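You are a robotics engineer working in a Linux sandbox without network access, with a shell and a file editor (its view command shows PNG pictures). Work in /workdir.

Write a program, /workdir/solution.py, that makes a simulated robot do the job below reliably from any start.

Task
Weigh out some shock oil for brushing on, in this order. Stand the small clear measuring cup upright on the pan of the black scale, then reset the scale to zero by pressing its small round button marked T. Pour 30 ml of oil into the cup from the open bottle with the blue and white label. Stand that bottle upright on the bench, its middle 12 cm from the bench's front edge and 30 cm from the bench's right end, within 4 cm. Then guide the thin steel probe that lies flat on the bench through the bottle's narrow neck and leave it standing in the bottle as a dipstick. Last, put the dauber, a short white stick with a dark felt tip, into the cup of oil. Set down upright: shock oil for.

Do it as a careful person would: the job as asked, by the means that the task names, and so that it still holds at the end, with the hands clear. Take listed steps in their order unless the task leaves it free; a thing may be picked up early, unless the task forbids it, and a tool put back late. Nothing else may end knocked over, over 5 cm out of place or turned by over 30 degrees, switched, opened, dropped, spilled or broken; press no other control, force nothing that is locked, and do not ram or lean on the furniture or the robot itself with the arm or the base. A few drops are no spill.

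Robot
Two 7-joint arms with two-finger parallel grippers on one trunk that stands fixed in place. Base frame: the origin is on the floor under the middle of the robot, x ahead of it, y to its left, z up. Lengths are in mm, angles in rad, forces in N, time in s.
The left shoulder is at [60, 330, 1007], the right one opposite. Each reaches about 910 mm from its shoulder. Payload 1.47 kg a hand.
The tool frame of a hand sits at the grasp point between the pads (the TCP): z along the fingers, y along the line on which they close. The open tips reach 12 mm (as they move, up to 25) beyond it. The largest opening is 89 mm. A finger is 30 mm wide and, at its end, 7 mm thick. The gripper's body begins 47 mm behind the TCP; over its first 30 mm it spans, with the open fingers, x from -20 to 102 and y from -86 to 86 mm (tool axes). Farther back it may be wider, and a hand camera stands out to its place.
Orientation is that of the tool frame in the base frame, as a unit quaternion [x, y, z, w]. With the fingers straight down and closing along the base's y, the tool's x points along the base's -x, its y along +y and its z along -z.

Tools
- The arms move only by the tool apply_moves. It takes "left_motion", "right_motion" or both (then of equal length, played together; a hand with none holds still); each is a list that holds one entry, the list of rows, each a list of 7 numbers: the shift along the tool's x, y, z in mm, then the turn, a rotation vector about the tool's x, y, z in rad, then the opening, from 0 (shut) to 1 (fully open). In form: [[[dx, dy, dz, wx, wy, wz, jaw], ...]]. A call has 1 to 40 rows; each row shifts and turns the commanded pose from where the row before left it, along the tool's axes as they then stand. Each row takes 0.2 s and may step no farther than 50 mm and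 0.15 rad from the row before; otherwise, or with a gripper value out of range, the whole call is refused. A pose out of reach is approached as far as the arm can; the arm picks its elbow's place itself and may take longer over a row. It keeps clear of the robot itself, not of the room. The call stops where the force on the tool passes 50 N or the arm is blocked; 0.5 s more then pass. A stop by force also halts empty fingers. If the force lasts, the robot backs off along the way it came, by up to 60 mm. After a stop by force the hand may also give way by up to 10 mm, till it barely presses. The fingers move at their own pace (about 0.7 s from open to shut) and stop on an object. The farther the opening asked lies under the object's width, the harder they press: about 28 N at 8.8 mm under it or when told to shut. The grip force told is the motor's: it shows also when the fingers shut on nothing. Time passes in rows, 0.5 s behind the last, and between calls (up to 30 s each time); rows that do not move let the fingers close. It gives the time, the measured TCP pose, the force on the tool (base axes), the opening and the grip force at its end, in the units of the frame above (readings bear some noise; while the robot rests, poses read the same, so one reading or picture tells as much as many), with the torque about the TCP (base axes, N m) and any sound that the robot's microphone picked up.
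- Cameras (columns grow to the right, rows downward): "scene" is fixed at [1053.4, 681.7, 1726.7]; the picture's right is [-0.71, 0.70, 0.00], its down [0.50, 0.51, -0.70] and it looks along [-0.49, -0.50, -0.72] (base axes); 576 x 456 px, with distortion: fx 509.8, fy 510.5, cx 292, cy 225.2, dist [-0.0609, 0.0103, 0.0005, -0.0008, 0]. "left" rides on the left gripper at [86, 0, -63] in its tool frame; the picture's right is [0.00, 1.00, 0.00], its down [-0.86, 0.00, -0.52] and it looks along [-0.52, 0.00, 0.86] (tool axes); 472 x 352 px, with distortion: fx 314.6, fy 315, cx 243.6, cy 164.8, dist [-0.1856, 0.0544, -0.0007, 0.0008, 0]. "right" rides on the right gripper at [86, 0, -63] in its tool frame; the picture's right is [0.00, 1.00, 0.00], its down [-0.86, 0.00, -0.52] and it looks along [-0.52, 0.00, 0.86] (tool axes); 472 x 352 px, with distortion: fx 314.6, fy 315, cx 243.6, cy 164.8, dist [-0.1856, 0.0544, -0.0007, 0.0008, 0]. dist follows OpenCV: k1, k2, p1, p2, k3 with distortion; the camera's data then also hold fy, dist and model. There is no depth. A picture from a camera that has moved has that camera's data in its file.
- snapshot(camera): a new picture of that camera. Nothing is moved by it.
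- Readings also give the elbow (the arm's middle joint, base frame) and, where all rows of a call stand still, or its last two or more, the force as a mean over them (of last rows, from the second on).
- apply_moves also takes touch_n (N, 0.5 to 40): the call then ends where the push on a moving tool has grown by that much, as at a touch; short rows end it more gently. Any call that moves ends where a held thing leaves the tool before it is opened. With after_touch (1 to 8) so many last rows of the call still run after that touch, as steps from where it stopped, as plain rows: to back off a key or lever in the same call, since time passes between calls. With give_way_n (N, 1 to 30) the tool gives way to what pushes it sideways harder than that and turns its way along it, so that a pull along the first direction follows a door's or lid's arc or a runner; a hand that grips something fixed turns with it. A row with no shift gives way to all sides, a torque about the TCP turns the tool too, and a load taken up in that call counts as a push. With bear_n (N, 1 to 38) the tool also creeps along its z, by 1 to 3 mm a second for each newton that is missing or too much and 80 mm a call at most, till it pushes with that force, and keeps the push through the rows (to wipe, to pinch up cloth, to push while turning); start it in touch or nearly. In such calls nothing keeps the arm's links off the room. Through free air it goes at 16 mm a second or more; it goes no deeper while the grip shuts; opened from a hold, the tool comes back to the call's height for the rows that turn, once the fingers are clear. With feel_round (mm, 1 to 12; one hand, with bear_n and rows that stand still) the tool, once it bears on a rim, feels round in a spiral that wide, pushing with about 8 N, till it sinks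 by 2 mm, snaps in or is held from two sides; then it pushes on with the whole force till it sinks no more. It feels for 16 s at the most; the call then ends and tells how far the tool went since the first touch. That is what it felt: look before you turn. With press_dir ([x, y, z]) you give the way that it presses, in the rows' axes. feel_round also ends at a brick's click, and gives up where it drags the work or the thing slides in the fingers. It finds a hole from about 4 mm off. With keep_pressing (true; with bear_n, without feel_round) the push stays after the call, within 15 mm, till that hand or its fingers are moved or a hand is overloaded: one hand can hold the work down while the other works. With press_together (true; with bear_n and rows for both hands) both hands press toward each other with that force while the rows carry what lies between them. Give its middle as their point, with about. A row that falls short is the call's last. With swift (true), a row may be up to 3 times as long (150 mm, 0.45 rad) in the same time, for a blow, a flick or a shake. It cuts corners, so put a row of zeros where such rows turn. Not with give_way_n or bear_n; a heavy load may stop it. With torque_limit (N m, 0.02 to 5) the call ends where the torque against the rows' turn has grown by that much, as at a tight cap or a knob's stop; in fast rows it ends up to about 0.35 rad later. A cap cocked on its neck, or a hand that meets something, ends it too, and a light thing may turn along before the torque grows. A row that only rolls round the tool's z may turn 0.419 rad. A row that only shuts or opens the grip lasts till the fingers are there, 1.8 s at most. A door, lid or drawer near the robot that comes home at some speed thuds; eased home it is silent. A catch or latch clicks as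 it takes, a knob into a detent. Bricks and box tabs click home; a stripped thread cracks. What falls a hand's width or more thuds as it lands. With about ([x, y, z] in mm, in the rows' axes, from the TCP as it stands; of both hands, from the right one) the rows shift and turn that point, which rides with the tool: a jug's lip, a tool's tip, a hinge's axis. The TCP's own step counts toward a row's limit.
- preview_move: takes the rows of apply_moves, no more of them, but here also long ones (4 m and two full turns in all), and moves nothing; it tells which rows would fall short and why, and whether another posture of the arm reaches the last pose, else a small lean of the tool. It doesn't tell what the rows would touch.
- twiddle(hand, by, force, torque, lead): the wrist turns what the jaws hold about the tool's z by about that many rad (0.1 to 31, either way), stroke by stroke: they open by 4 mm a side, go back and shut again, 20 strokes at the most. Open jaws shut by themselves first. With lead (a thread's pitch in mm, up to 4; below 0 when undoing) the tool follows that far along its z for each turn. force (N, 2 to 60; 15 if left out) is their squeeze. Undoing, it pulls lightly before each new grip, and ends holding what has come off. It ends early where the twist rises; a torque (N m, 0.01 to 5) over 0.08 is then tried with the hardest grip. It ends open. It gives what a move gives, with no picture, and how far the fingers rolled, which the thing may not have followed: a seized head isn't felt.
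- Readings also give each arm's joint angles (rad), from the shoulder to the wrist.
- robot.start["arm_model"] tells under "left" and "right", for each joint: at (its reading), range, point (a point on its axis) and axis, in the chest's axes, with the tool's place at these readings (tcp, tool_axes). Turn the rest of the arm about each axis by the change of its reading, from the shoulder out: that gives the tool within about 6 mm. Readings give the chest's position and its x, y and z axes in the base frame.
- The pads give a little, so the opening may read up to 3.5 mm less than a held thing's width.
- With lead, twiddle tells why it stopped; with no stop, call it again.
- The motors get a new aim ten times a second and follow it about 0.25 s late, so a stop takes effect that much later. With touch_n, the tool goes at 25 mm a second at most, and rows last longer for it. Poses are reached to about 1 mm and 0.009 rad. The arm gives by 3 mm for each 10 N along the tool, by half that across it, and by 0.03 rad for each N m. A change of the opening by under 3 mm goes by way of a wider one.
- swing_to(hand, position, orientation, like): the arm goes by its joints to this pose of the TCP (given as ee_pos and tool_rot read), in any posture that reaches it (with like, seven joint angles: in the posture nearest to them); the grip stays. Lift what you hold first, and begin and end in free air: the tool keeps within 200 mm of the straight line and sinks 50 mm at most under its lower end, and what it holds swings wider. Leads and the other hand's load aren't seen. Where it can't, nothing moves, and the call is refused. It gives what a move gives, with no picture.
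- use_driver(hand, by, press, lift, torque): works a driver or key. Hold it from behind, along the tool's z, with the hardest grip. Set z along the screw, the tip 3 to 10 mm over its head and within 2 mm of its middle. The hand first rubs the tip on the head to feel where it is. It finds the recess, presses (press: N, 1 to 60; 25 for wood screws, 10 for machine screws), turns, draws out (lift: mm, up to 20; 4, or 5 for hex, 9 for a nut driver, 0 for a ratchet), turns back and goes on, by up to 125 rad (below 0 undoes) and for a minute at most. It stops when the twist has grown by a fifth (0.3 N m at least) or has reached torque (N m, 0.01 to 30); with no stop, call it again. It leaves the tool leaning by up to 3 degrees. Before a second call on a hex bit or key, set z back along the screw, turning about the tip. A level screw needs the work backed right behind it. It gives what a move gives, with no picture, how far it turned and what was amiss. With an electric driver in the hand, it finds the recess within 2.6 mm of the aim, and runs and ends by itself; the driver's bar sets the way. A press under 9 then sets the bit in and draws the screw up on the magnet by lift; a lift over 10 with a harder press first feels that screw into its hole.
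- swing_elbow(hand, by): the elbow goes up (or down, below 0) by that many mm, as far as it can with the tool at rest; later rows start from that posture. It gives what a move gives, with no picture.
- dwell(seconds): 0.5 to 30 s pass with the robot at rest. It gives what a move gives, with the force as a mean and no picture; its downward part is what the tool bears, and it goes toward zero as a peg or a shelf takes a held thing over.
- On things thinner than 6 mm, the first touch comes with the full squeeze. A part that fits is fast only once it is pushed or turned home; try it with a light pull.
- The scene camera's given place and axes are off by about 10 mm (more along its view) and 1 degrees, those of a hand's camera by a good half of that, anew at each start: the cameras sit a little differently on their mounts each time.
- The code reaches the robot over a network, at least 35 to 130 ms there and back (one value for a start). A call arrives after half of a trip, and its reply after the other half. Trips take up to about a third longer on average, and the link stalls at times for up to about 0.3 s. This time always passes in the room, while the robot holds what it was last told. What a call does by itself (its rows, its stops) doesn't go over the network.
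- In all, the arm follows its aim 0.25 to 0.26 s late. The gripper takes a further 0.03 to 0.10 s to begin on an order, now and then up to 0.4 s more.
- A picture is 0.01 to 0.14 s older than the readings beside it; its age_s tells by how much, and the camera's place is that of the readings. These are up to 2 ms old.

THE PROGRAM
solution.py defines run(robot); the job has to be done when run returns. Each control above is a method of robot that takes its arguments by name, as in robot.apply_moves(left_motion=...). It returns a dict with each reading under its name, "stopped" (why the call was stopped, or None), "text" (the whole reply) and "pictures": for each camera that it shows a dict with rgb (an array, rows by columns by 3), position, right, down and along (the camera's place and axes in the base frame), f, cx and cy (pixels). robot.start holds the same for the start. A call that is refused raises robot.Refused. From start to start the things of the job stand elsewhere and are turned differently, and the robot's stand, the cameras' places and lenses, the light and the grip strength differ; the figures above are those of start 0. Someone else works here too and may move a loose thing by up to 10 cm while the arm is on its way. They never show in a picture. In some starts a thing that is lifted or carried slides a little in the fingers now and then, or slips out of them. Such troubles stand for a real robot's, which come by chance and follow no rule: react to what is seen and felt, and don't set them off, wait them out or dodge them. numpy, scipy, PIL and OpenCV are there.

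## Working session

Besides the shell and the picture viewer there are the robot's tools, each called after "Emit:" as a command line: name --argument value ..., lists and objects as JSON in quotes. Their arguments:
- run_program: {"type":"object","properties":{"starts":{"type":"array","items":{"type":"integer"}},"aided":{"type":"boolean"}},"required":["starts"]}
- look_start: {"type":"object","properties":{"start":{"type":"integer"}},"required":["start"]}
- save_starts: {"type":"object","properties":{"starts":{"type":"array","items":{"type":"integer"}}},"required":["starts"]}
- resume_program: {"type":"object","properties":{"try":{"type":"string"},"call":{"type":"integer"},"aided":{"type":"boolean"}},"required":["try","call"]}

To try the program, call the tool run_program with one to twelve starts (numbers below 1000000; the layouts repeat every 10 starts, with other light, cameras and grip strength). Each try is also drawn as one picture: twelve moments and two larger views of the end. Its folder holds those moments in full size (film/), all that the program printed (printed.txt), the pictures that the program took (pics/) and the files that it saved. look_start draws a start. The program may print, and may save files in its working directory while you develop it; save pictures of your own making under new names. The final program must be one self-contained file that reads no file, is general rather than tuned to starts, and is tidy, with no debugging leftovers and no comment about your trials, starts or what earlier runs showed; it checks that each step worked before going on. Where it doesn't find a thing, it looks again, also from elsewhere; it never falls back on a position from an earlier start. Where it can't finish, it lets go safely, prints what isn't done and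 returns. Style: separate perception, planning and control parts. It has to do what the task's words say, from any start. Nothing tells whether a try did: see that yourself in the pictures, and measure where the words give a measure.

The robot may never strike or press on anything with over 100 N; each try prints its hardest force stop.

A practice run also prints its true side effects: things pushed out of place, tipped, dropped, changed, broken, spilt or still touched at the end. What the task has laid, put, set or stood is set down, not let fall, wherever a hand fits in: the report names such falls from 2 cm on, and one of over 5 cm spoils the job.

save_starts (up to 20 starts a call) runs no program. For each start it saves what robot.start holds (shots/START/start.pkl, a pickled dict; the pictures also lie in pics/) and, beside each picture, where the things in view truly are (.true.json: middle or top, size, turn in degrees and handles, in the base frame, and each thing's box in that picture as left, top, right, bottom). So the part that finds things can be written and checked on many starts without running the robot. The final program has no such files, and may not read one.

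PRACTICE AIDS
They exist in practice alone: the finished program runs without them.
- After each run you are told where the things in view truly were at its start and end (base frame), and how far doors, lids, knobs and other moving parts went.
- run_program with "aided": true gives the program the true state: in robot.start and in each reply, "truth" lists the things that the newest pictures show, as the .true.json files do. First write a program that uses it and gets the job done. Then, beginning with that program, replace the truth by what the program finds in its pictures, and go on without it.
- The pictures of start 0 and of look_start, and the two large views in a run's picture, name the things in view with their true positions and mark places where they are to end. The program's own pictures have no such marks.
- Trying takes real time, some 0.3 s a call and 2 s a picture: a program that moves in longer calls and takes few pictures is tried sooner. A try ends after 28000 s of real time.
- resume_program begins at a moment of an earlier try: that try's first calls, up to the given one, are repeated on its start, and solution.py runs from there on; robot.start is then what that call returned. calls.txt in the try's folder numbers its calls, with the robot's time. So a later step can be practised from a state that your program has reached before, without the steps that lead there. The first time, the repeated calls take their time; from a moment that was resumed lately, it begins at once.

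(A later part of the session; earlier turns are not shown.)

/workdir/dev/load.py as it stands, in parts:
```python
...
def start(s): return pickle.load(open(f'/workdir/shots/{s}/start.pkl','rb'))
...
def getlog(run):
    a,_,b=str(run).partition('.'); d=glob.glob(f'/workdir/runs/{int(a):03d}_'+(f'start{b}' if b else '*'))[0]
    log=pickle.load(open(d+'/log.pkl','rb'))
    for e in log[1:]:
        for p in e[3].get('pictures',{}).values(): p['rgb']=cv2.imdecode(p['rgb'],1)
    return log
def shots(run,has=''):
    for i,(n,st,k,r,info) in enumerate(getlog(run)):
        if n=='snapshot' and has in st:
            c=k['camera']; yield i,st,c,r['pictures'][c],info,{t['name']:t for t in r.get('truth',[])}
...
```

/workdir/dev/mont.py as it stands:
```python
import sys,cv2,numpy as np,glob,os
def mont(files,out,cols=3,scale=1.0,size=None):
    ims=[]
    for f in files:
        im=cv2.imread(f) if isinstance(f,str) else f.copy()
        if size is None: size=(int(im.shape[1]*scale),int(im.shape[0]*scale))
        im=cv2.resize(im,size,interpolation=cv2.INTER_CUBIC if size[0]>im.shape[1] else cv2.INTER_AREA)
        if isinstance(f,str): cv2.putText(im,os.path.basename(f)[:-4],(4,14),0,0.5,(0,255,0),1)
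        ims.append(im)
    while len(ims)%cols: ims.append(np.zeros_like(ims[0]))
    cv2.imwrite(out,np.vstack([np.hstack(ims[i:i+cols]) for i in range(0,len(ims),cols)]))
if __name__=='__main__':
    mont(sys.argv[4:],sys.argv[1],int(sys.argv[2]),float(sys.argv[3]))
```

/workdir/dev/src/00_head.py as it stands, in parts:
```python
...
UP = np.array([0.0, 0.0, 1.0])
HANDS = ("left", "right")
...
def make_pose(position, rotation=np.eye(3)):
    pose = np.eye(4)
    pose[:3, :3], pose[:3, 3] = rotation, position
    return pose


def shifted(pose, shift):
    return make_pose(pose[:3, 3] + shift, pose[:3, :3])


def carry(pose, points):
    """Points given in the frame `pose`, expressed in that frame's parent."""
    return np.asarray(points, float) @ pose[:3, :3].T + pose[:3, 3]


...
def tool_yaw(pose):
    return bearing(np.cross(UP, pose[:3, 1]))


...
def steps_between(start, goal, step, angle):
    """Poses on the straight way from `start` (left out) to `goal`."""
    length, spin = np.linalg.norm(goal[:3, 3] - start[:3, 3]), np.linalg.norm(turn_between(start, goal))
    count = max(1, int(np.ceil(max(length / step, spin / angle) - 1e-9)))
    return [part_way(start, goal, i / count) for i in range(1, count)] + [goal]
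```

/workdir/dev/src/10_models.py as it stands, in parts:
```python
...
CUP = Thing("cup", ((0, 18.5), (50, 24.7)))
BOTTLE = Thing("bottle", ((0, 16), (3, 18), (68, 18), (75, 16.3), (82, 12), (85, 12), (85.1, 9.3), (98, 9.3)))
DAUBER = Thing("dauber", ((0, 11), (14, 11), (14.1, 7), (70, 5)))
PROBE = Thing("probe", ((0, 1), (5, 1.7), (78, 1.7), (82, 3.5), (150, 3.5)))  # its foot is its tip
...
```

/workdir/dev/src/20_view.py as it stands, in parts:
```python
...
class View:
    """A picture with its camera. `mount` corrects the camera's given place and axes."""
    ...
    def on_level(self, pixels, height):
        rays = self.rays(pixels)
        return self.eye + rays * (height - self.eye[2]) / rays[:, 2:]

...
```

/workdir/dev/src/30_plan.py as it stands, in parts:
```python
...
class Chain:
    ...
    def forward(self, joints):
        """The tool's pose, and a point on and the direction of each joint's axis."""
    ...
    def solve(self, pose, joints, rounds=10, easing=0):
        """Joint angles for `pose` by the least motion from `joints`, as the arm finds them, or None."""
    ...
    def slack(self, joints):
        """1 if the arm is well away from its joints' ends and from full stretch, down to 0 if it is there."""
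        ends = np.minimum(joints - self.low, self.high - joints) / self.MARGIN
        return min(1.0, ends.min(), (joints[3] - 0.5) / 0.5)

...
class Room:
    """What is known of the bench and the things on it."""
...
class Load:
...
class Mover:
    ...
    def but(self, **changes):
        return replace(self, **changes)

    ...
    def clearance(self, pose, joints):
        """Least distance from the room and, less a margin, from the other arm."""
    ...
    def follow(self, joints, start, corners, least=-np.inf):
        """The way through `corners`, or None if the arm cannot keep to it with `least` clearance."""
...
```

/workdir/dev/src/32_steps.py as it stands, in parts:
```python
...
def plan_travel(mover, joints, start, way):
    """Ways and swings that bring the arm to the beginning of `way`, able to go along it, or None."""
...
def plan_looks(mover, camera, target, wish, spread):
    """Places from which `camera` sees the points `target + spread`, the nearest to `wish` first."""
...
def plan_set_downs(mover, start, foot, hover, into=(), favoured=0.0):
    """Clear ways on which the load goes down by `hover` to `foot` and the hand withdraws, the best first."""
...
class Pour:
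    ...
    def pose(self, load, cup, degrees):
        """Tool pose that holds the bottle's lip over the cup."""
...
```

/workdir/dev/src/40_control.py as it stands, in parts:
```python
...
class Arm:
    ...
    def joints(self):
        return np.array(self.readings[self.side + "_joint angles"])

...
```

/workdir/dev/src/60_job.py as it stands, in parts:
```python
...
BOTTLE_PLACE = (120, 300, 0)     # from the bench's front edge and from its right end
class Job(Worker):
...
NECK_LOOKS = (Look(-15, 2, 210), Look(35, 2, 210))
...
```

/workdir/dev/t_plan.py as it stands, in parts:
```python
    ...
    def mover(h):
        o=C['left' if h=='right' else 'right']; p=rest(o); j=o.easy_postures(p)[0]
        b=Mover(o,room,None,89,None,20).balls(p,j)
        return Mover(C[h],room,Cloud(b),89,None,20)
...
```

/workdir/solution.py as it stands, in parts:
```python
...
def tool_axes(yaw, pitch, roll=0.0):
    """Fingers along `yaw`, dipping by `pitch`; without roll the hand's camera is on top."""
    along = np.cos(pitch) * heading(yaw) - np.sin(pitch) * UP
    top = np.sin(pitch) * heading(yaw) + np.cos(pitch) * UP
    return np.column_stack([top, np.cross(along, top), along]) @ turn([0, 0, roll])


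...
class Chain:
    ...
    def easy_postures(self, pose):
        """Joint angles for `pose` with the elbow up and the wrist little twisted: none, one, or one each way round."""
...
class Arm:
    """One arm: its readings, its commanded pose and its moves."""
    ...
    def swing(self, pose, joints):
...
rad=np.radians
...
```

View /workdir/tmp/m.png

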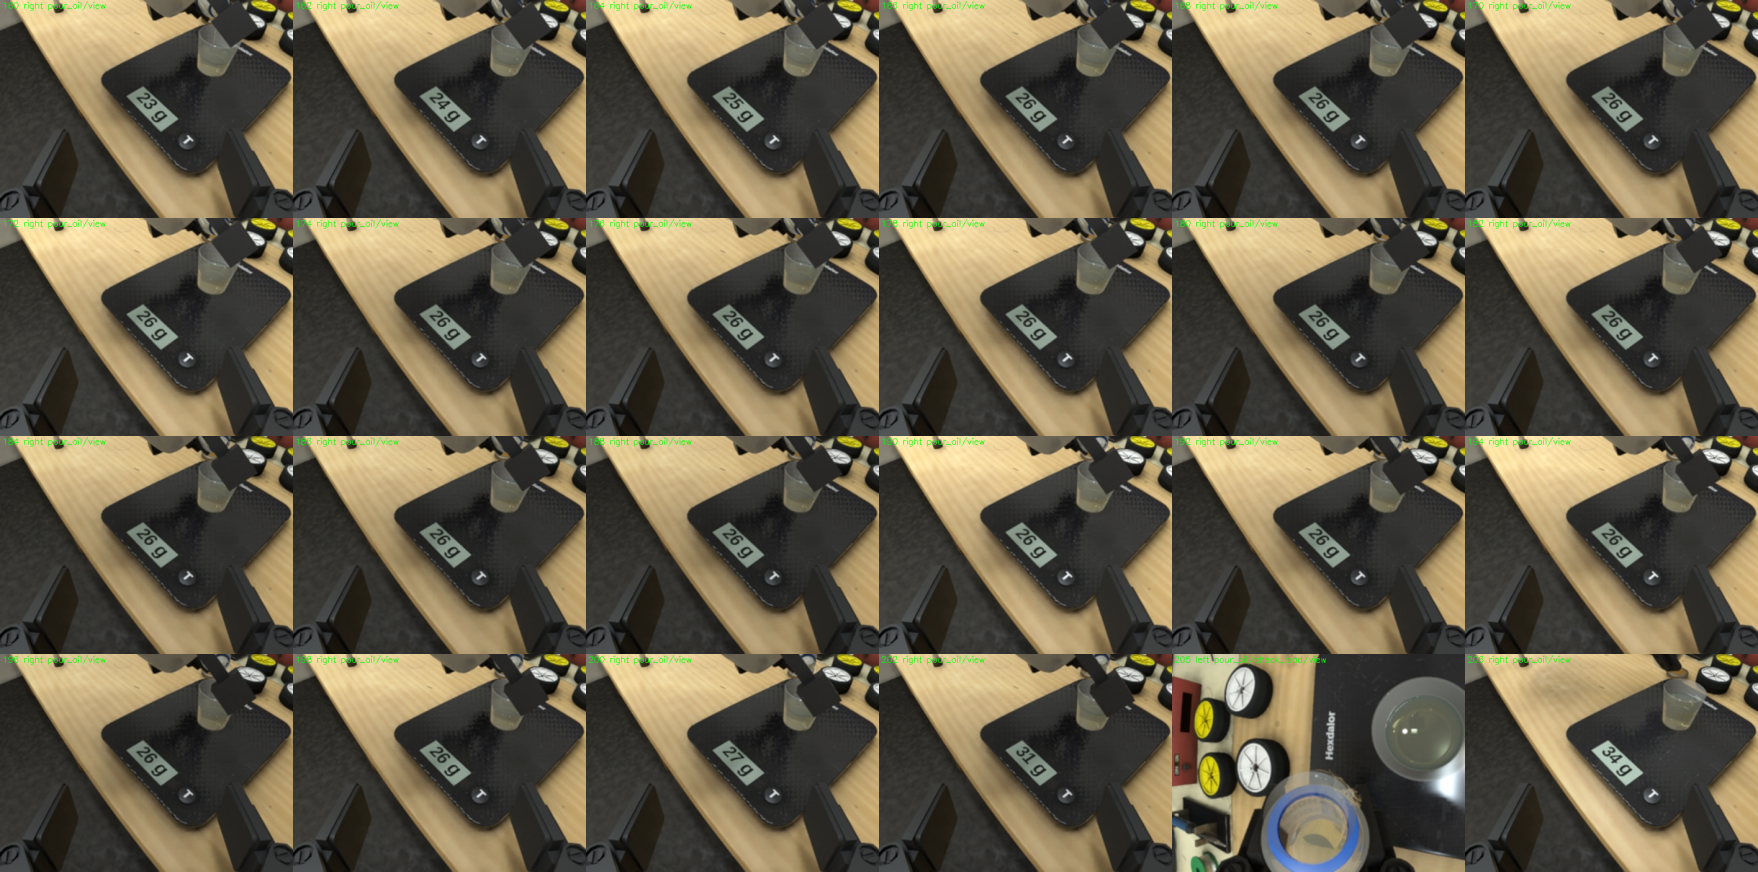

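```bash
cd /workdir/dev; cat >> load.py <<'E'
TH={t.name:t for t in (CUP,BOTTLE,DAUBER,PROBE)}
NAMES={CUP:'measuring cup',BOTTLE:'shock oil bottle',DAUBER:'felt dauber',PROBE:'steel probe'}
def rebuild(log,i):
    class R: start=log[0][3]
    w=Job(R); info=None
    for e in log[1:i+1]:
        if e[0]!='snapshot': w.readings.update(e[3])
        elif e[4]: info=e[4]
    w.room=Room(info['scale']); w.room.clutter=20; w.room.things={TH[n]:p for n,p in info['things'].items()}
    b=[t for t in log[0][3].get('truth',[]) if t['name']=='bench front']
    w.room.bench=make_pose(info['scale'][:3,3]+[-54.5,-500,-18])
    for a in w.arms:
        a.aim=a.pose; a.mount=info['mount'][a.side]; a.opening=a.gap
        if a.side in info['load']: n,p=info['load'][a.side][:2]; a.load=Load(TH[n],p,None)
    return w
def yp(p): return (round(np.degrees(tool_yaw(p))),round(np.degrees(np.arcsin(-p[2,2]))))
E
cat > t_r.py <<'E'
from load import *
log=getlog('9.0')
i=[k for k,e in enumerate(log) if (e[1] or '').startswith('pour_oil/park')][-1]
w=rebuild(log,i); a=w.arms[0]; m=w.mover(a); print(a.joints,m.clearance(a.aim,a.joints),a.chain.slack(a.joints))
place=carry(w.room.bench,BOTTLE_PLACE)
for way in plan_set_downs(m,a.aim,place,45):
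    g=way.corners[0]; print(yp(g),way.first_joints,m.clearance(g,None))
    for rise in (0,60):
        r=m.follow(a.joints,a.aim,[shifted(a.aim,rise*UP),shifted(g,rise*UP),g]); print('   ',r and (r.joints,r.clearance,r.slack))
for r in ('9.0','9.1'):
    log=getlog(r); w=rebuild(log,len(log)-1); a=w.arms[0]; print(log[-1][1],a.pose[:3,3],a.joints,w.arms[1].pose[:3,3],yp(w.arms[1].pose),w.arms[1].joints)
    m=w.mover(a).but(skip=(BOTTLE,))
    for wish in NECK_LOOKS:
        way=next(plan_looks(m,a.camera,w.room.things[BOTTLE][:3,3]+113*UP,wish,np.outer([-30,0,60,100],UP))); print(way.corners[0][:3,3],yp(way.corners[0]),way.first_joints)
        legs=plan_travel(w.mover(a),a.joints,a.aim,way)
        if len(legs)>1: print(np.array([a.chain.forward(j)[0][:3,3] for j in np.linspace(legs[0].joints,legs[1].joints,6)]),legs[1].joints)
E
python3 t_r.py
```

```text
[ 0.36  0.93 -0.37  0.84 -2.2  -1.02  1.24] 11.80333973800656 0.6799999999999999
(-44, 27) [ 0.78  0.65 -0.    1.78  0.   -0.39 -0.  ] 25.0
    None
    None
(-59, 27) [ 0.22  0.77  0.56  1.71 -0.59 -0.29  0.05] 25.0
    (array([ 0.52,  0.76,  0.06,  1.51, -1.22, -0.43,  0.92]), np.float64(-8.882574207391002), np.float64(0.6799999999999999))
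    None
(-29, 27) [ 1.34  0.77 -0.56  1.71  0.59 -0.29 -0.05] 25.0
    (array([ 0.31,  0.69,  0.61,  1.58, -2.05,  0.47,  1.87]), np.float64(-9.831955905788694), np.float64(0.6799999999999999))
    None
(-74, 27) [-0.09  0.99  1.08  1.68  0.07  0.01 -1.04] 25.0
    (array([ 0.53,  1.04, -0.1 ,  0.88, -1.81, -0.78,  1.54]), np.float64(-8.562702601674573), np.float64(0.6799999999999999))
    None
(-14, 27) [ 1.64  0.99 -1.08  1.68 -0.07  0.01  1.04] 25.0
    (array([ 0.6 ,  0.65,  0.35,  1.54, -1.76,  0.67,  1.91]), np.float64(-11.90484461331664), np.float64(0.6799999999999999))
    None
(-89, 27) [ 0.39  0.73  0.33  1.41  1.19  0.7  -1.85] 25.0
    None
    None
(1, 27) [ 1.17  0.73 -0.33  1.41 -1.19  0.7   1.85] 25.0
    (array([ 0.84,  0.72,  0.17,  1.39, -1.49,  0.9 ,  1.89]), np.float64(-10.460303016214654), np.float64(0.6799999999999999))
    None
(-104, 27) [ 0.37  0.9   0.3   1.11  0.99  1.04 -1.79] 25.0
    None
    None
(16, 27) [ 1.19  0.9  -0.3   1.11 -0.99  1.04  1.79] 16.61758895896088
    (array([ 1.02,  0.89, -0.01,  1.1 , -1.21,  1.15,  1.84]), np.float64(-11.727413796881478), np.float64(0.6799999999999999))
    None
stand_probe_in_bottle/look/travel/move/play [ 478.8    7.  1060.2] [ 2.2  -1.39 -1.38  2.67  0.21 -0.7  -1.49] [ 600.7 -222.7 1110.3] (88, 0) [-0.2   0.38 -0.1   1.74  1.46  1.82 -2.13]
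[ 479.69    5.39 1023.01] (-59, 2) [ 0.13  0.36  0.21  2.51 -0.75 -1.28  0.13]
[[ 478.8     7.   1080.2 ]
 [ 499.96  128.86 1264.79]
 [ 442.14  125.18 1354.89]
 [ 426.52   47.43 1315.55]
 [ 457.66   -1.8  1187.98]
 [ 479.33    5.56 1060.13]] [ 0.11  0.24  0.21  2.51 -0.78 -1.21  0.24]
[ 365.28 -162.03 1023.01] (-9, 2) [ 1.64  0.72 -0.22  1.79  1.46 -1.28 -0.61]
[[ 478.8     7.   1080.2 ]
 [ 533.34   58.89 1188.66]
 [ 510.17   46.44 1285.6 ]
 [ 452.36  -26.98 1307.01]
 [ 400.1  -115.69 1226.67]
 [ 365.3  -161.62 1060.35]] [ 1.64  0.64 -0.22  1.78  1.48 -1.27 -0.71]
stand_probe_in_bottle/look/travel/move/play [ 511.4   46.  1061.1] [ 2.12 -1.4  -1.38  2.65  0.22 -0.7  -1.51] [ 652.4 -170.3 1109.2] (92, 0) [-0.35  0.57  0.26  1.48  1.37  1.66 -2.03]
[ 509.59   44.41 1021.72] (-54, 2) [ 0.04  0.37  0.21  2.5  -0.74 -1.28  0.13]
[[ 511.4    46.   1081.1 ]
 [ 520.02  171.67 1268.36]
 [ 460.51  162.47 1359.97]
 [ 451.39   81.81 1320.17]
 [ 487.74   34.71 1190.42]
 [ 509.19   44.55 1059.87]] [ 0.02  0.24  0.21  2.5  -0.78 -1.2   0.24]
[ 454.69 -136.41  966.7 ] (-4, -8) [ 1.55  1.03 -0.39  1.67  1.39 -1.28 -0.38]
[[ 511.4    46.   1081.1 ]
 [ 568.24  104.62 1182.43]
 [ 553.92   91.68 1281.41]
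 [ 509.09   11.04 1308.16]
 [ 472.33  -86.4  1230.11]
 [ 454.7  -136.03 1060.04]] [ 1.59  0.81 -0.42  1.71  1.38 -1.24 -0.55]
```

```bash
cd /workdir/dev; cat > t_r.py <<'E'
from load import *
import sys
for run in sys.argv[1:]:
  log=getlog(run); rd=dict(log[0][3]); w=Job(type('R',(),{'start':log[0][3]})); prev={a.side:(a.joints,a.pose) for a in w.arms}
  for i,e in enumerate(log[1:],1):
    if e[0]=='snapshot': continue
    w.readings.update(e[3])
    for a in w.arms:
        j0,p0=prev[a.side]
        if np.abs(a.joints-j0).max()>0.5:
            if e[0]=='swing_to': d=a.joints-e[2]['like']
            else:
                j=j0
                for p in steps_between(p0,a.pose,10,0.04):
                    j=a.chain.solve(p,j,30) if j is not None else None
                d=None if j is None else a.joints-j
            if d is None or np.abs(d).max()>0.2: print(i,e[0][:5],e[1][-45:],a.side,j0,a.joints,d)
        prev[a.side]=(a.joints,a.pose)
E
python3 t_r.py 9.0 9.1
```

```text
215 apply stand_bottle/hover/travel/move/play left [-0.1   0.17 -0.01  2.58 -0.71 -0.79  0.28] [-1.73 -0.81  2.36  1.76 -0.04 -0.28  0.64] [-2.92 -1.58  2.65  0.18 -1.12  0.06  1.3 ]
238 swing stand_probe_in_bottle/look/travel/swing left [-0.13 -0.83 -0.05  2.44  0.07  0.96 -0.19] [ 2.21 -1.4  -1.38  2.67  0.21 -0.7  -1.5 ] [ 2.1  -1.63 -1.59  0.16  0.99  0.5  -1.74]
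1 apply find_scale/park/travel/move/play left [ 1.25 -0.77 -0.43  1.89 -0.32  1.96 -2.34] [ 0.06 -0.83 -0.17  2.44 -0.09  0.96 -0.06] None
210 apply stand_bottle/hover/travel/move/play left [-0.69  0.99  1.26  1.66 -0.88  0.56 -0.95] [ 0.95  0.73 -0.49  1.68 -0.62 -0.43  0.81] [ 0.14  0.05 -0.25 -0.05 -0.29 -0.04  0.4 ]
218 apply stand_bottle/park/travel/move/play left [ 1.14  0.41 -0.64  2.06 -0.56 -0.45  0.66] [-0.2  -0.84  0.    2.49  0.14  0.93 -0.25] None
237 swing stand_probe_in_bottle/look/travel/swing left [-0.2  -0.83  0.    2.43  0.13  0.98 -0.24] [ 2.13 -1.41 -1.38  2.66  0.23 -0.71 -1.52] [ 2.11 -1.65 -1.59  0.16  1.    0.5  -1.76]
```

```bash
cd /workdir/dev; cat > t_r2.py <<'E'
from load import *
log=getlog('9.0')
w=rebuild(log,214); a=w.arms[0]; m=w.mover(a); print(a.joints,a.pose[:3,3],yp(a.pose),list(w.room.things))
place=carry(w.room.bench,BOTTLE_PLACE)
for way in plan_set_downs(m,a.aim,place,45):
    legs=plan_travel(m,a.joints,a.aim,way)
    if legs:
        print(yp(way.corners[0]),[c[:3,3] for c in legs[0].corners],legs[0].joints); j=a.joints;p0=a.aim
        for c in legs[0].corners:
            for p in steps_between(p0,c,40,0.1): j=a.chain.solve(p,j); print(j)
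            p0=c
        break
print(log[213][3].get('t'),log[215][3]['t'],log[215][3]['text'][:400])
for run in ('9.0','9.1'):
  log=getlog(run); w=Job(type('R',(),{'start':log[0][3]}))
  for i,e in enumerate(log[1:],1):
    if e[0]=='swing_to':
        a=w.arms[HANDS.index(e[2]['hand'])]; P=np.array([a.chain.forward(j)[0][:3,3] for j in np.linspace(a.joints,e[2]['like'],21)])
        dev=np.linalg.norm(P-np.linspace(P[0],P[-1],21),axis=1).max(); sink=min(P[0,2],P[-1,2])-P[:,2].min()
        print(i,round(dev),round(sink),round(np.abs(np.array(e[3][a.side+'_joint angles'])-e[2]['like']).max(),2),end=' | ')
    if e[0]!='snapshot': w.readings.update(e[3])
E
python3 t_r2.py
```

```text
[-0.1   0.17 -0.01  2.58 -0.71 -0.79  0.28] [581.  235.3 951.4] (-25, 27) [Thing(name='dauber', profile=((0, 11), (14, 11), (14.1, 7), (70, 5))), Thing(name='probe', profile=((0, 1), (5, 1.7), (78, 1.7), (82, 3.5), (150, 3.5))), Thing(name='cup', profile=((0, 18.5), (50, 24.7)))]
(-29, 27) [array([ 581. ,  235.3, 1102. ]), array([ 599.85, -199.91, 1102.  ]), array([ 599.85, -199.91,  952.  ])] [-1.71 -0.82  2.32  1.76 -0.13 -0.28  0.75]
[-0.13  0.06 -0.    2.55 -0.85 -0.7   0.44]
[-0.15 -0.03 -0.01  2.49 -1.06 -0.62  0.67]
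[-0.16 -0.09 -0.03  2.37 -1.32 -0.57  0.96]
[-0.15 -0.12 -0.04  2.23 -1.61 -0.55  1.29]
[-0.1  -0.13  0.01  2.24 -1.55 -0.47  1.29]
[-0.06 -0.12  0.07  2.24 -1.48 -0.39  1.28]
[-0.01 -0.11  0.14  2.23 -1.37 -0.31  1.22]
[-0.11 -0.09  0.35  2.25 -1.09 -0.25  1.  ]
[-0.87 -0.11  1.17  2.19 -1.03 -0.23  1.03]
[-1.24 -0.15  1.63  2.15 -0.85 -0.2   0.93]
[-1.47 -0.2   1.92  2.08 -0.76 -0.16  0.91]
[-1.62 -0.26  2.12  1.98 -0.69 -0.12  0.9 ]
[-1.72 -0.33  2.27  1.88 -0.63 -0.07  0.89]
[-1.79 -0.41  2.39  1.76 -0.56 -0.01  0.87]
[-1.85 -0.49  2.49  1.62 -0.51  0.05  0.85]
[-1.8  -0.56  2.4   1.67 -0.53 -0.04  0.93]
[-1.75 -0.65  2.32  1.7  -0.52 -0.13  1.  ]
[-1.71 -0.75  2.26  1.72 -0.48 -0.21  1.05]
[-1.69 -0.85  2.21  1.73 -0.43 -0.29  1.09]
274.6 282.7 t: 282.7
left_ee_pos: [600.7, -200.0, 951.7]
left_tool_rot: [0.825, -0.218, 0.504, 0.133]
left_wrist_force: [-0.4, 0.5, -0.3]
left_moment: [0.0, -0.01, -0.01]
left_finger_gap: 34.4
left_gripper_force: 27.8
left_joint angles: [-1.733, -0.812, 2.361, 1.756, -0.037, -0.278, 0.639]
left_elbow: [135.0, 97.6, 1184.1]
right_ee_pos: [420.8, -328.9, 1065.6]
right_tool_rot: [0.894, -0.001, 0.448, 0.001]
rig
3 28 0 0.01 | 6 181 0 0.03 | 10 145 0 0.01 | 16 22 0 0.05 | 20 36 0 0.0 | 26 28 0 0.0 | 29 153 0 0.03 | 33 125 0 0.01 | 39 24 0 0.03 | 43 36 0 0.07 | 49 128 0 0.09 | 55 39 0 0.03 | 59 39 0 0.01 | 62 178 0 0.01 | 86 150 11 0.06 | 90 126 0 0.02 | 181 146 0 0.01 | 189 139 0 0.01 | 193 158 0 0.09 | 197 134 0 0.0 | 201 39 0 0.03 | 205 98 0 0.03 | 224 81 0 0.06 | 238 160 0 2.1 | 3 48 0 0.01 | 6 95 0 0.06 | 10 53 2 0.01 | 16 17 0 0.03 | 22 14 0 0.03 | 26 41 0 0.01 | 29 152 0 0.04 | 35 18 14 0.01 | 39 16 0 0.02 | 43 38 0 0.1 | 51 12 0 0.09 | 55 181 0 0.1 | 59 170 0 0.0 | 62 195 0 0.01 | 89 141 8 0.17 | 93 129 0 0.03 | 208 149 0 0.01 | 220 27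 0 0.03 | 237 159 0 2.11 | 
```

```bash
cd /workdir/dev; cat > e6.py <<'E'

def run(robot):
    np.set_printoptions(precision=2,suppress=True,linewidth=200); rad=np.radians
    rd=dict(robot.start); L=Arm(robot,'left',rd); R=Arm(robot,'right',rd)
    def sw(a,p):
        j=a.chain.easy_postures(p)[0]
        try: a.swing(p,j); return j,np.abs(a.joints-j).max().round(2),a.joints if np.abs(a.joints-j).max()>0.2 else ''
        except Exception as e: return j,repr(e)
    sw(R,make_pose([420,-380,1120],tool_axes(0,1)))
    park=make_pose([420,380,1120],tool_axes(0,1))
    for pos,yaw,pitch in (([479,5,1060],-59,2),([479,5,1060],-59,12),([479,5,1060],-59,20),([479,5,1160],-59,2),([560,5,1060],-45,2),([560,100,1060],-25,2),([500,-100,1060],-20,5)):
        print('park',sw(L,park)[1:]); print(pos,yaw,pitch,sw(L,make_pose(pos,tool_axes(rad(yaw),rad(pitch)))))
E
cat src/*.py e6.py > ../solution.py
```

```text
(no output)
```

Emit:
run_program --starts '[0]' --aided true

```text
start 0: the program ran to its end; ended at 48 s after 15 calls; force stops 0; side effects: none; picture: runs/010_start0/film.png
truly, at the start (base frame, mm): measuring cup middle [692.0, 233.0, 885.0], turned 98.0 degrees; kitchen scale pan top [638.0, 0.0, 878.0], turned -90.0 degrees; kitchen scale tare button middle [534.0, -55.0, 879.0], slid to -0.0 (shut 0.0, open 2.0); shock oil bottle middle [581.0, 236.0, 909.0], turned -122.0 degrees; bench front top [605.0, 100.0, 860.0], turned -90.0 degrees; steel probe middle [575.0, -320.0, 863.0], turned -90.0 degrees; shock oil top [581.0, 236.0, 864.0], turned -122.0 degrees; felt dauber middle [492.0, 402.0, 895.0], turned -155.0 degrees; kitchen scale middle [620.0, 0.0, 869.0], turned -90.0 degrees
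truly, at the end (base frame, mm): measuring cup middle [692.0, 233.0, 885.0], turned 98.0 degrees; kitchen scale pan top [638.0, 0.0, 878.0], turned -90.0 degrees; kitchen scale tare button middle [534.0, -55.0, 879.0], slid to -0.0 (shut 0.0, open 2.0); shock oil bottle middle [581.0, 236.0, 909.0], turned -122.0 degrees; bench front top [605.0, 100.0, 860.0], turned -90.0 degrees; steel probe middle [575.0, -320.0, 863.0], turned -90.0 degrees; shock oil top [581.0, 236.0, 864.0], turned -122.0 degrees; felt dauber middle [492.0, 402.0, 895.0], turned -155.0 degrees; pinion gear middle [747.0, 389.0, 865.0], turned -40.0 degrees; pinion gear middle [763.0, 428.0, 865.0], turned -90.0 degrees; oil bottle cap middle [770.0, 330.0, 867.0], turned -90.0 degrees; steering wheel of the transmitter middle [811.0, -218.0, 1016.0], turned to -0.0 degrees (shut 0.0, open 35.0); sponge middle [770.0, -253.0, 876.0]; pinion gear middle [786.0, 378.0, 865.0], turned 10.0 degrees
truly, parts that move: kitchen scale tare button slides from 0 (shut) to 2 (open) mm: -0 at the start, -0 to -0 on the way, -0 at the end; steering wheel of the transmitter turns from 0 (shut) to 35 (open) degrees: -0 at the start, -0 to -0 on the way, -0 at the end; throttle trigger slides from 0 (shut) to 12 (open) mm: -0 at the start, -0 to -0 on the way, -0 at the end
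park (np.float64(0.01), '')
[479, 5, 1060] -59 2 (array([ 0.32,  0.23, -0.  ,  2.51, -0.77, -1.24,  0.28]), np.float64(1.89), array([ 2.21, -1.37, -1.4 ,  2.67,  0.18, -0.71, -1.45]))
park (np.float64(0.01), '')
[479, 5, 1060] -59 12 (array([ 0.27,  0.1 ,  0.  ,  2.49, -0.94, -0.98,  0.45]), np.float64(0.07), '')
park (np.float64(0.01), '')
[479, 5, 1060] -59 20 (array([ 0.25,  0.02, -0.  ,  2.41, -1.16, -0.8 ,  0.69]), np.float64(0.03), '')
park (np.float64(0.01), '')
[479, 5, 1160] -59 2 (array([ 0.27, -0.02, -0.  ,  2.4 , -0.94, -1.02,  0.59]), np.float64(1.93), array([ 2.1 , -1.11, -1.11,  2.56,  0.45, -0.56, -1.34]))
park (np.float64(0.01), '')
[560, 5, 1060] -45 2 (array([ 0.39,  0.32,  0.01,  2.37, -0.44, -1.12,  0.18]), np.float64(1.67), array([-0.71,  1.35,  1.68,  2.44,  0.2 , -0.94, -1.47]))
park (np.float64(0.0), '')
[560, 100, 1060] -25 2 (array([ 0.43,  0.19,  0.  ,  2.59, -0.01, -1.17,  0.  ]), np.float64(1.62), array([ 1.63,  1.14, -1.62,  2.54, -0.25, -1.32,  1.24]))
park (np.float64(0.01), '')
[500, -100, 1060] -20 5 (array([ 1.09,  0.41,  0.01,  2.14,  0.88, -1.07, -0.45]), "Refused('it found no way there; nothing moved')")
```

```bash
cd /workdir/dev; cat > t_r3.py <<'E'
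from load import *
for r in ('003','004','005','006','007'):
    lo=[]
    for e in pickle.load(open(f'/workdir/runs/{r}_start0/log.pkl','rb')):
        for h in HANDS:
            j=e[-1].get(h+'_joint angles')
            if j is not None and j[5]<-0.95: lo.append((h,round(j[5],2),round(j[6],2)))
    print(r,sorted(set(lo),key=lambda a:a[1])[:4])
for i,st,c,p,info,T in shots(8,'survey'):
    if c=='right':
        v=View(p,info['mount'][c]); print(v.on_level(np.array([[391,95],[399,140],[409,200],[425,290]])*472/440,0))
s=start(0); v=View(s['pictures']['right']); print(v.on_level([[5,20],[25,90],[45,160]],0))
v=View(s['pictures']['scene']); print(v.on_level([[215,183],[240,165],[500,180],[570,215]],0))
E
python3 t_r3.py
```

```text
003 []
004 [('right', -1.65, -3.06), ('right', -1.52, -0.01), ('right', -1.31, 0.1), ('right', -1.3, 0.1)]
005 [('left', -1.65, -3.06), ('left', -1.65, -3.07), ('left', -1.51, -2.76), ('left', -1.51, -2.77)]
006 []
007 []
[[ 1196.99 -1153.05     0.  ]
 [  949.9  -1133.79     0.  ]
 [  665.16 -1119.32     0.  ]
 [  291.87 -1123.4      0.  ]]
[[  359.21 -1051.78     0.  ]
 [  649.78 -1054.85     0.  ]
 [ 1001.34 -1070.       0.  ]]
[[  -62.07 -1016.23     0.  ]
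 [ -249.47 -1037.35     0.  ]
 [-1142.52    10.14     0.  ]
 [-1156.89   390.87     0.  ]]
```

```bash
cd /workdir/dev; python3 - <<'E'
from load import *
for r in ('004','005'):
  for i,e in enumerate(pickle.load(open(f'/workdir/runs/{r}_start0/log.pkl','rb'))):
    q=e[-1]
    if q.get('stopped') or any(q.get(h+'_joint angles',[0]*7)[5]<-1.2 for h in HANDS):
        if 'left_ee_pos' in q: print(r,i,e[0],e[1],(q.get('stopped') or '')[:100],np.array(q['left_joint angles']),np.array(q['right_joint angles']),q['right_ee_pos'],q['right_wrist_force'])
E
```

```text
004 11 apply_moves cal  [ 1.16 -0.78 -0.42  2.02 -0.3   1.84 -2.38] [-0.21  1.25  1.89  1.66  1.6  -1.65 -3.06] [492.5, -47.4, 990.3] [-0.1, -0.8, 0.4]
004 12 dwell None  [ 1.16 -0.78 -0.42  2.02 -0.3   1.84 -2.38] [-0.21  1.25  1.89  1.66  1.6  -1.65 -3.06] [492.4, -47.2, 990.5] [0.6, 1.0, 0.6]
004 14 apply_moves cal  [ 1.16 -0.78 -0.42  2.02 -0.3   1.84 -2.38] [-0.21  0.86  1.57  1.58  1.87 -1.23 -1.18] [519.1, -14.0, 1008.4] [-0.7, 0.3, -0.6]
004 15 dwell None  [ 1.16 -0.78 -0.42  2.02 -0.3   1.84 -2.38] [-0.21  0.87  1.57  1.58  1.87 -1.23 -1.18] [519.0, -13.9, 1008.4] [0.7, -0.4, -0.1]
004 17 apply_moves cal  [ 1.16 -0.78 -0.42  2.02 -0.3   1.84 -2.38] [ 0.41  0.35 -0.07  3.01 -0.17 -1.52 -0.01] [428.1, -151.7, 923.2] [0.2, 0.1, -0.5]
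004 18 dwell None  [ 1.16 -0.78 -0.42  2.02 -0.3   1.84 -2.38] [ 0.41  0.35 -0.07  3.   -0.17 -1.52 -0.01] [428.0, -151.2, 923.2] [-0.6, -0.5, -0.4]
004 21 apply_moves bottle stopped in row 6 (right hand): the force on the tool passed its limit at 50 N (the readings are from [ 1.16 -0.78 -0.42  2.02 -0.3   1.84 -2.38] [ 0.51  0.74  0.05  2.14 -0.53 -1.31  0.1 ] [517.2, 100.2, 948.7] [0.4, 0.7, -0.5]
004 22 dwell None  [ 1.16 -0.78 -0.42  2.02 -0.3   1.84 -2.38] [ 0.51  0.74  0.05  2.14 -0.53 -1.3   0.1 ] [517.3, 100.2, 948.6] [-0.6, 0.1, 0.7]
005 31 apply_moves None  [-2.08 -1.75  0.72  2.02 -0.84 -1.65 -3.06] [-0.46  0.16  0.24  2.27  1.55  1.88 -2.4 ] [480.1, -162.9, 1086.9] [0.7, -1.1, -1.2]
005 32 apply_moves None  [-2.06 -1.51  0.63  1.52 -1.02 -1.51 -2.77] [-0.46  0.16  0.24  2.27  1.55  1.88 -2.4 ] [480.1, -163.2, 1086.9] [-0.2, 0.3, -0.4]
005 33 apply_moves None  [-2.08 -1.75  0.73  2.03 -0.85 -1.65 -3.06] [-0.46  0.16  0.24  2.27  1.55  1.88 -2.4 ] [480.0, -163.0, 1086.9] [-0.2, 0.2, -0.2]
005 34 apply_moves None  [-2.06 -1.51  0.64  1.52 -1.02 -1.5  -2.77] [-0.46  0.16  0.24  2.27  1.55  1.88 -2.4 ] [480.0, -163.1, 1086.9] [-0.2, -0.7, 0.4]
005 35 apply_moves None  [-2.08 -1.74  0.73  2.02 -0.85 -1.65 -3.07] [-0.46  0.16  0.24  2.27  1.55  1.88 -2.4 ] [480.1, -163.2, 1086.9] [0.1, -0.5, 0.2]
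005 36 apply_moves None  [-2.07 -1.51  0.62  1.51 -1.01 -1.51 -2.76] [-0.46  0.16  0.24  2.27  1.55  1.88 -2.4 ] [479.9, -163.3, 1086.9] [0.2, -0.4, -0.6]
005 37 apply_moves None  [-2.08 -1.75  0.72  2.02 -0.84 -1.65 -3.06] [-0.46  0.16  0.24  2.27  1.55  1.88 -2.4 ] [480.0, -163.4, 1086.9] [0.2, 0.4, -0.8]
005 38 apply_moves None  [-2.07 -1.51  0.63  1.52 -1.02 -1.51 -2.77] [-0.46  0.16  0.24  2.27  1.55  1.88 -2.4 ] [479.9, -163.3, 1086.9] [0.5, 0.0, -0.1]
005 39 apply_moves None  [-2.08 -1.75  0.72  2.03 -0.84 -1.65 -3.06] [-0.46  0.16  0.24  2.27  1.55  1.88 -2.4 ] [480.0, -163.3, 1086.9] [-1.3, 0.3, 0.6]
005 40 dwell None  [-2.08 -1.75  0.72  2.02 -0.85 -1.65 -3.06] [-0.46  0.16  0.24  2.27  1.55  1.88 -2.4 ] [480.0, -163.4, 1086.9] [-0.3, 0.7, -0.4]
005 41 dwell None  [-2.08 -1.75  0.72  2.02 -0.85 -1.65 -3.06] [-0.46  0.16  0.24  2.27  1.55  1.88 -2.4 ] [480.0, -163.4, 1086.9] [0.5, 0.1, 0.6]
005 42 dwell None  [-2.08 -1.75  0.72  2.02 -0.85 -1.65 -3.06] [-0.46  0.16  0.24  2.27  1.55  1.88 -2.4 ] [480.0, -163.4, 1086.9] [0.2, -0.1, -0.3]
005 43 apply_moves None  [-2.08 -1.75  0.72  2.02 -0.85 -1.65 -3.06] [-0.46  0.16  0.24  2.27  1.55  1.88 -2.4 ] [480.0, -163.4, 1086.9] [-0.9, 0.2, -0.7]
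005 44 apply_moves None  [-2.08 -1.74  0.72  2.02 -0.85 -1.65 -3.06] [-0.46  0.16  0.24  2.27  1.55  1.88 -2.4 ] [480.0, -163.3, 1086.9] [0.5, -0.1, 0.5]
005 45 apply_moves None  [-2.08 -1.74  0.72  2.02 -0.85 -1.65 -3.06] [-0.46  0.16  0.24  2.27  1.55  1.88 -2.4 ] [480.0, -163.3, 1086.9] [0.0, 0.7, -0.3]
005 46 apply_moves None  [-2.08 -1.74  0.72  2.01 -0.85 -1.65 -3.06] [-0.46  0.16  0.24  2.27  1.55  1.88 -2.4 ] [480.0, -163.3, 1086.9] [0.7, -0.9, -0.3]
005 47 apply_moves None  [-2.08 -1.74  0.72  2.01 -0.85 -1.65 -3.06] [-0.46  0.16  0.24  2.27  1.55  1.88 -2.4 ] [480.0, -163.3, 1086.9] [0.8, 1.0, 0.2]
005 48 apply_moves None  [-2.08 -1.74  0.72  2.01 -0.85 -1.65 -3.06] [-0.46  0.16  0.24  2.27  1.55  1.88 -2.4 ] [480.0, -163.3, 1086.9] [0.1, 1.1, 0.5]
```

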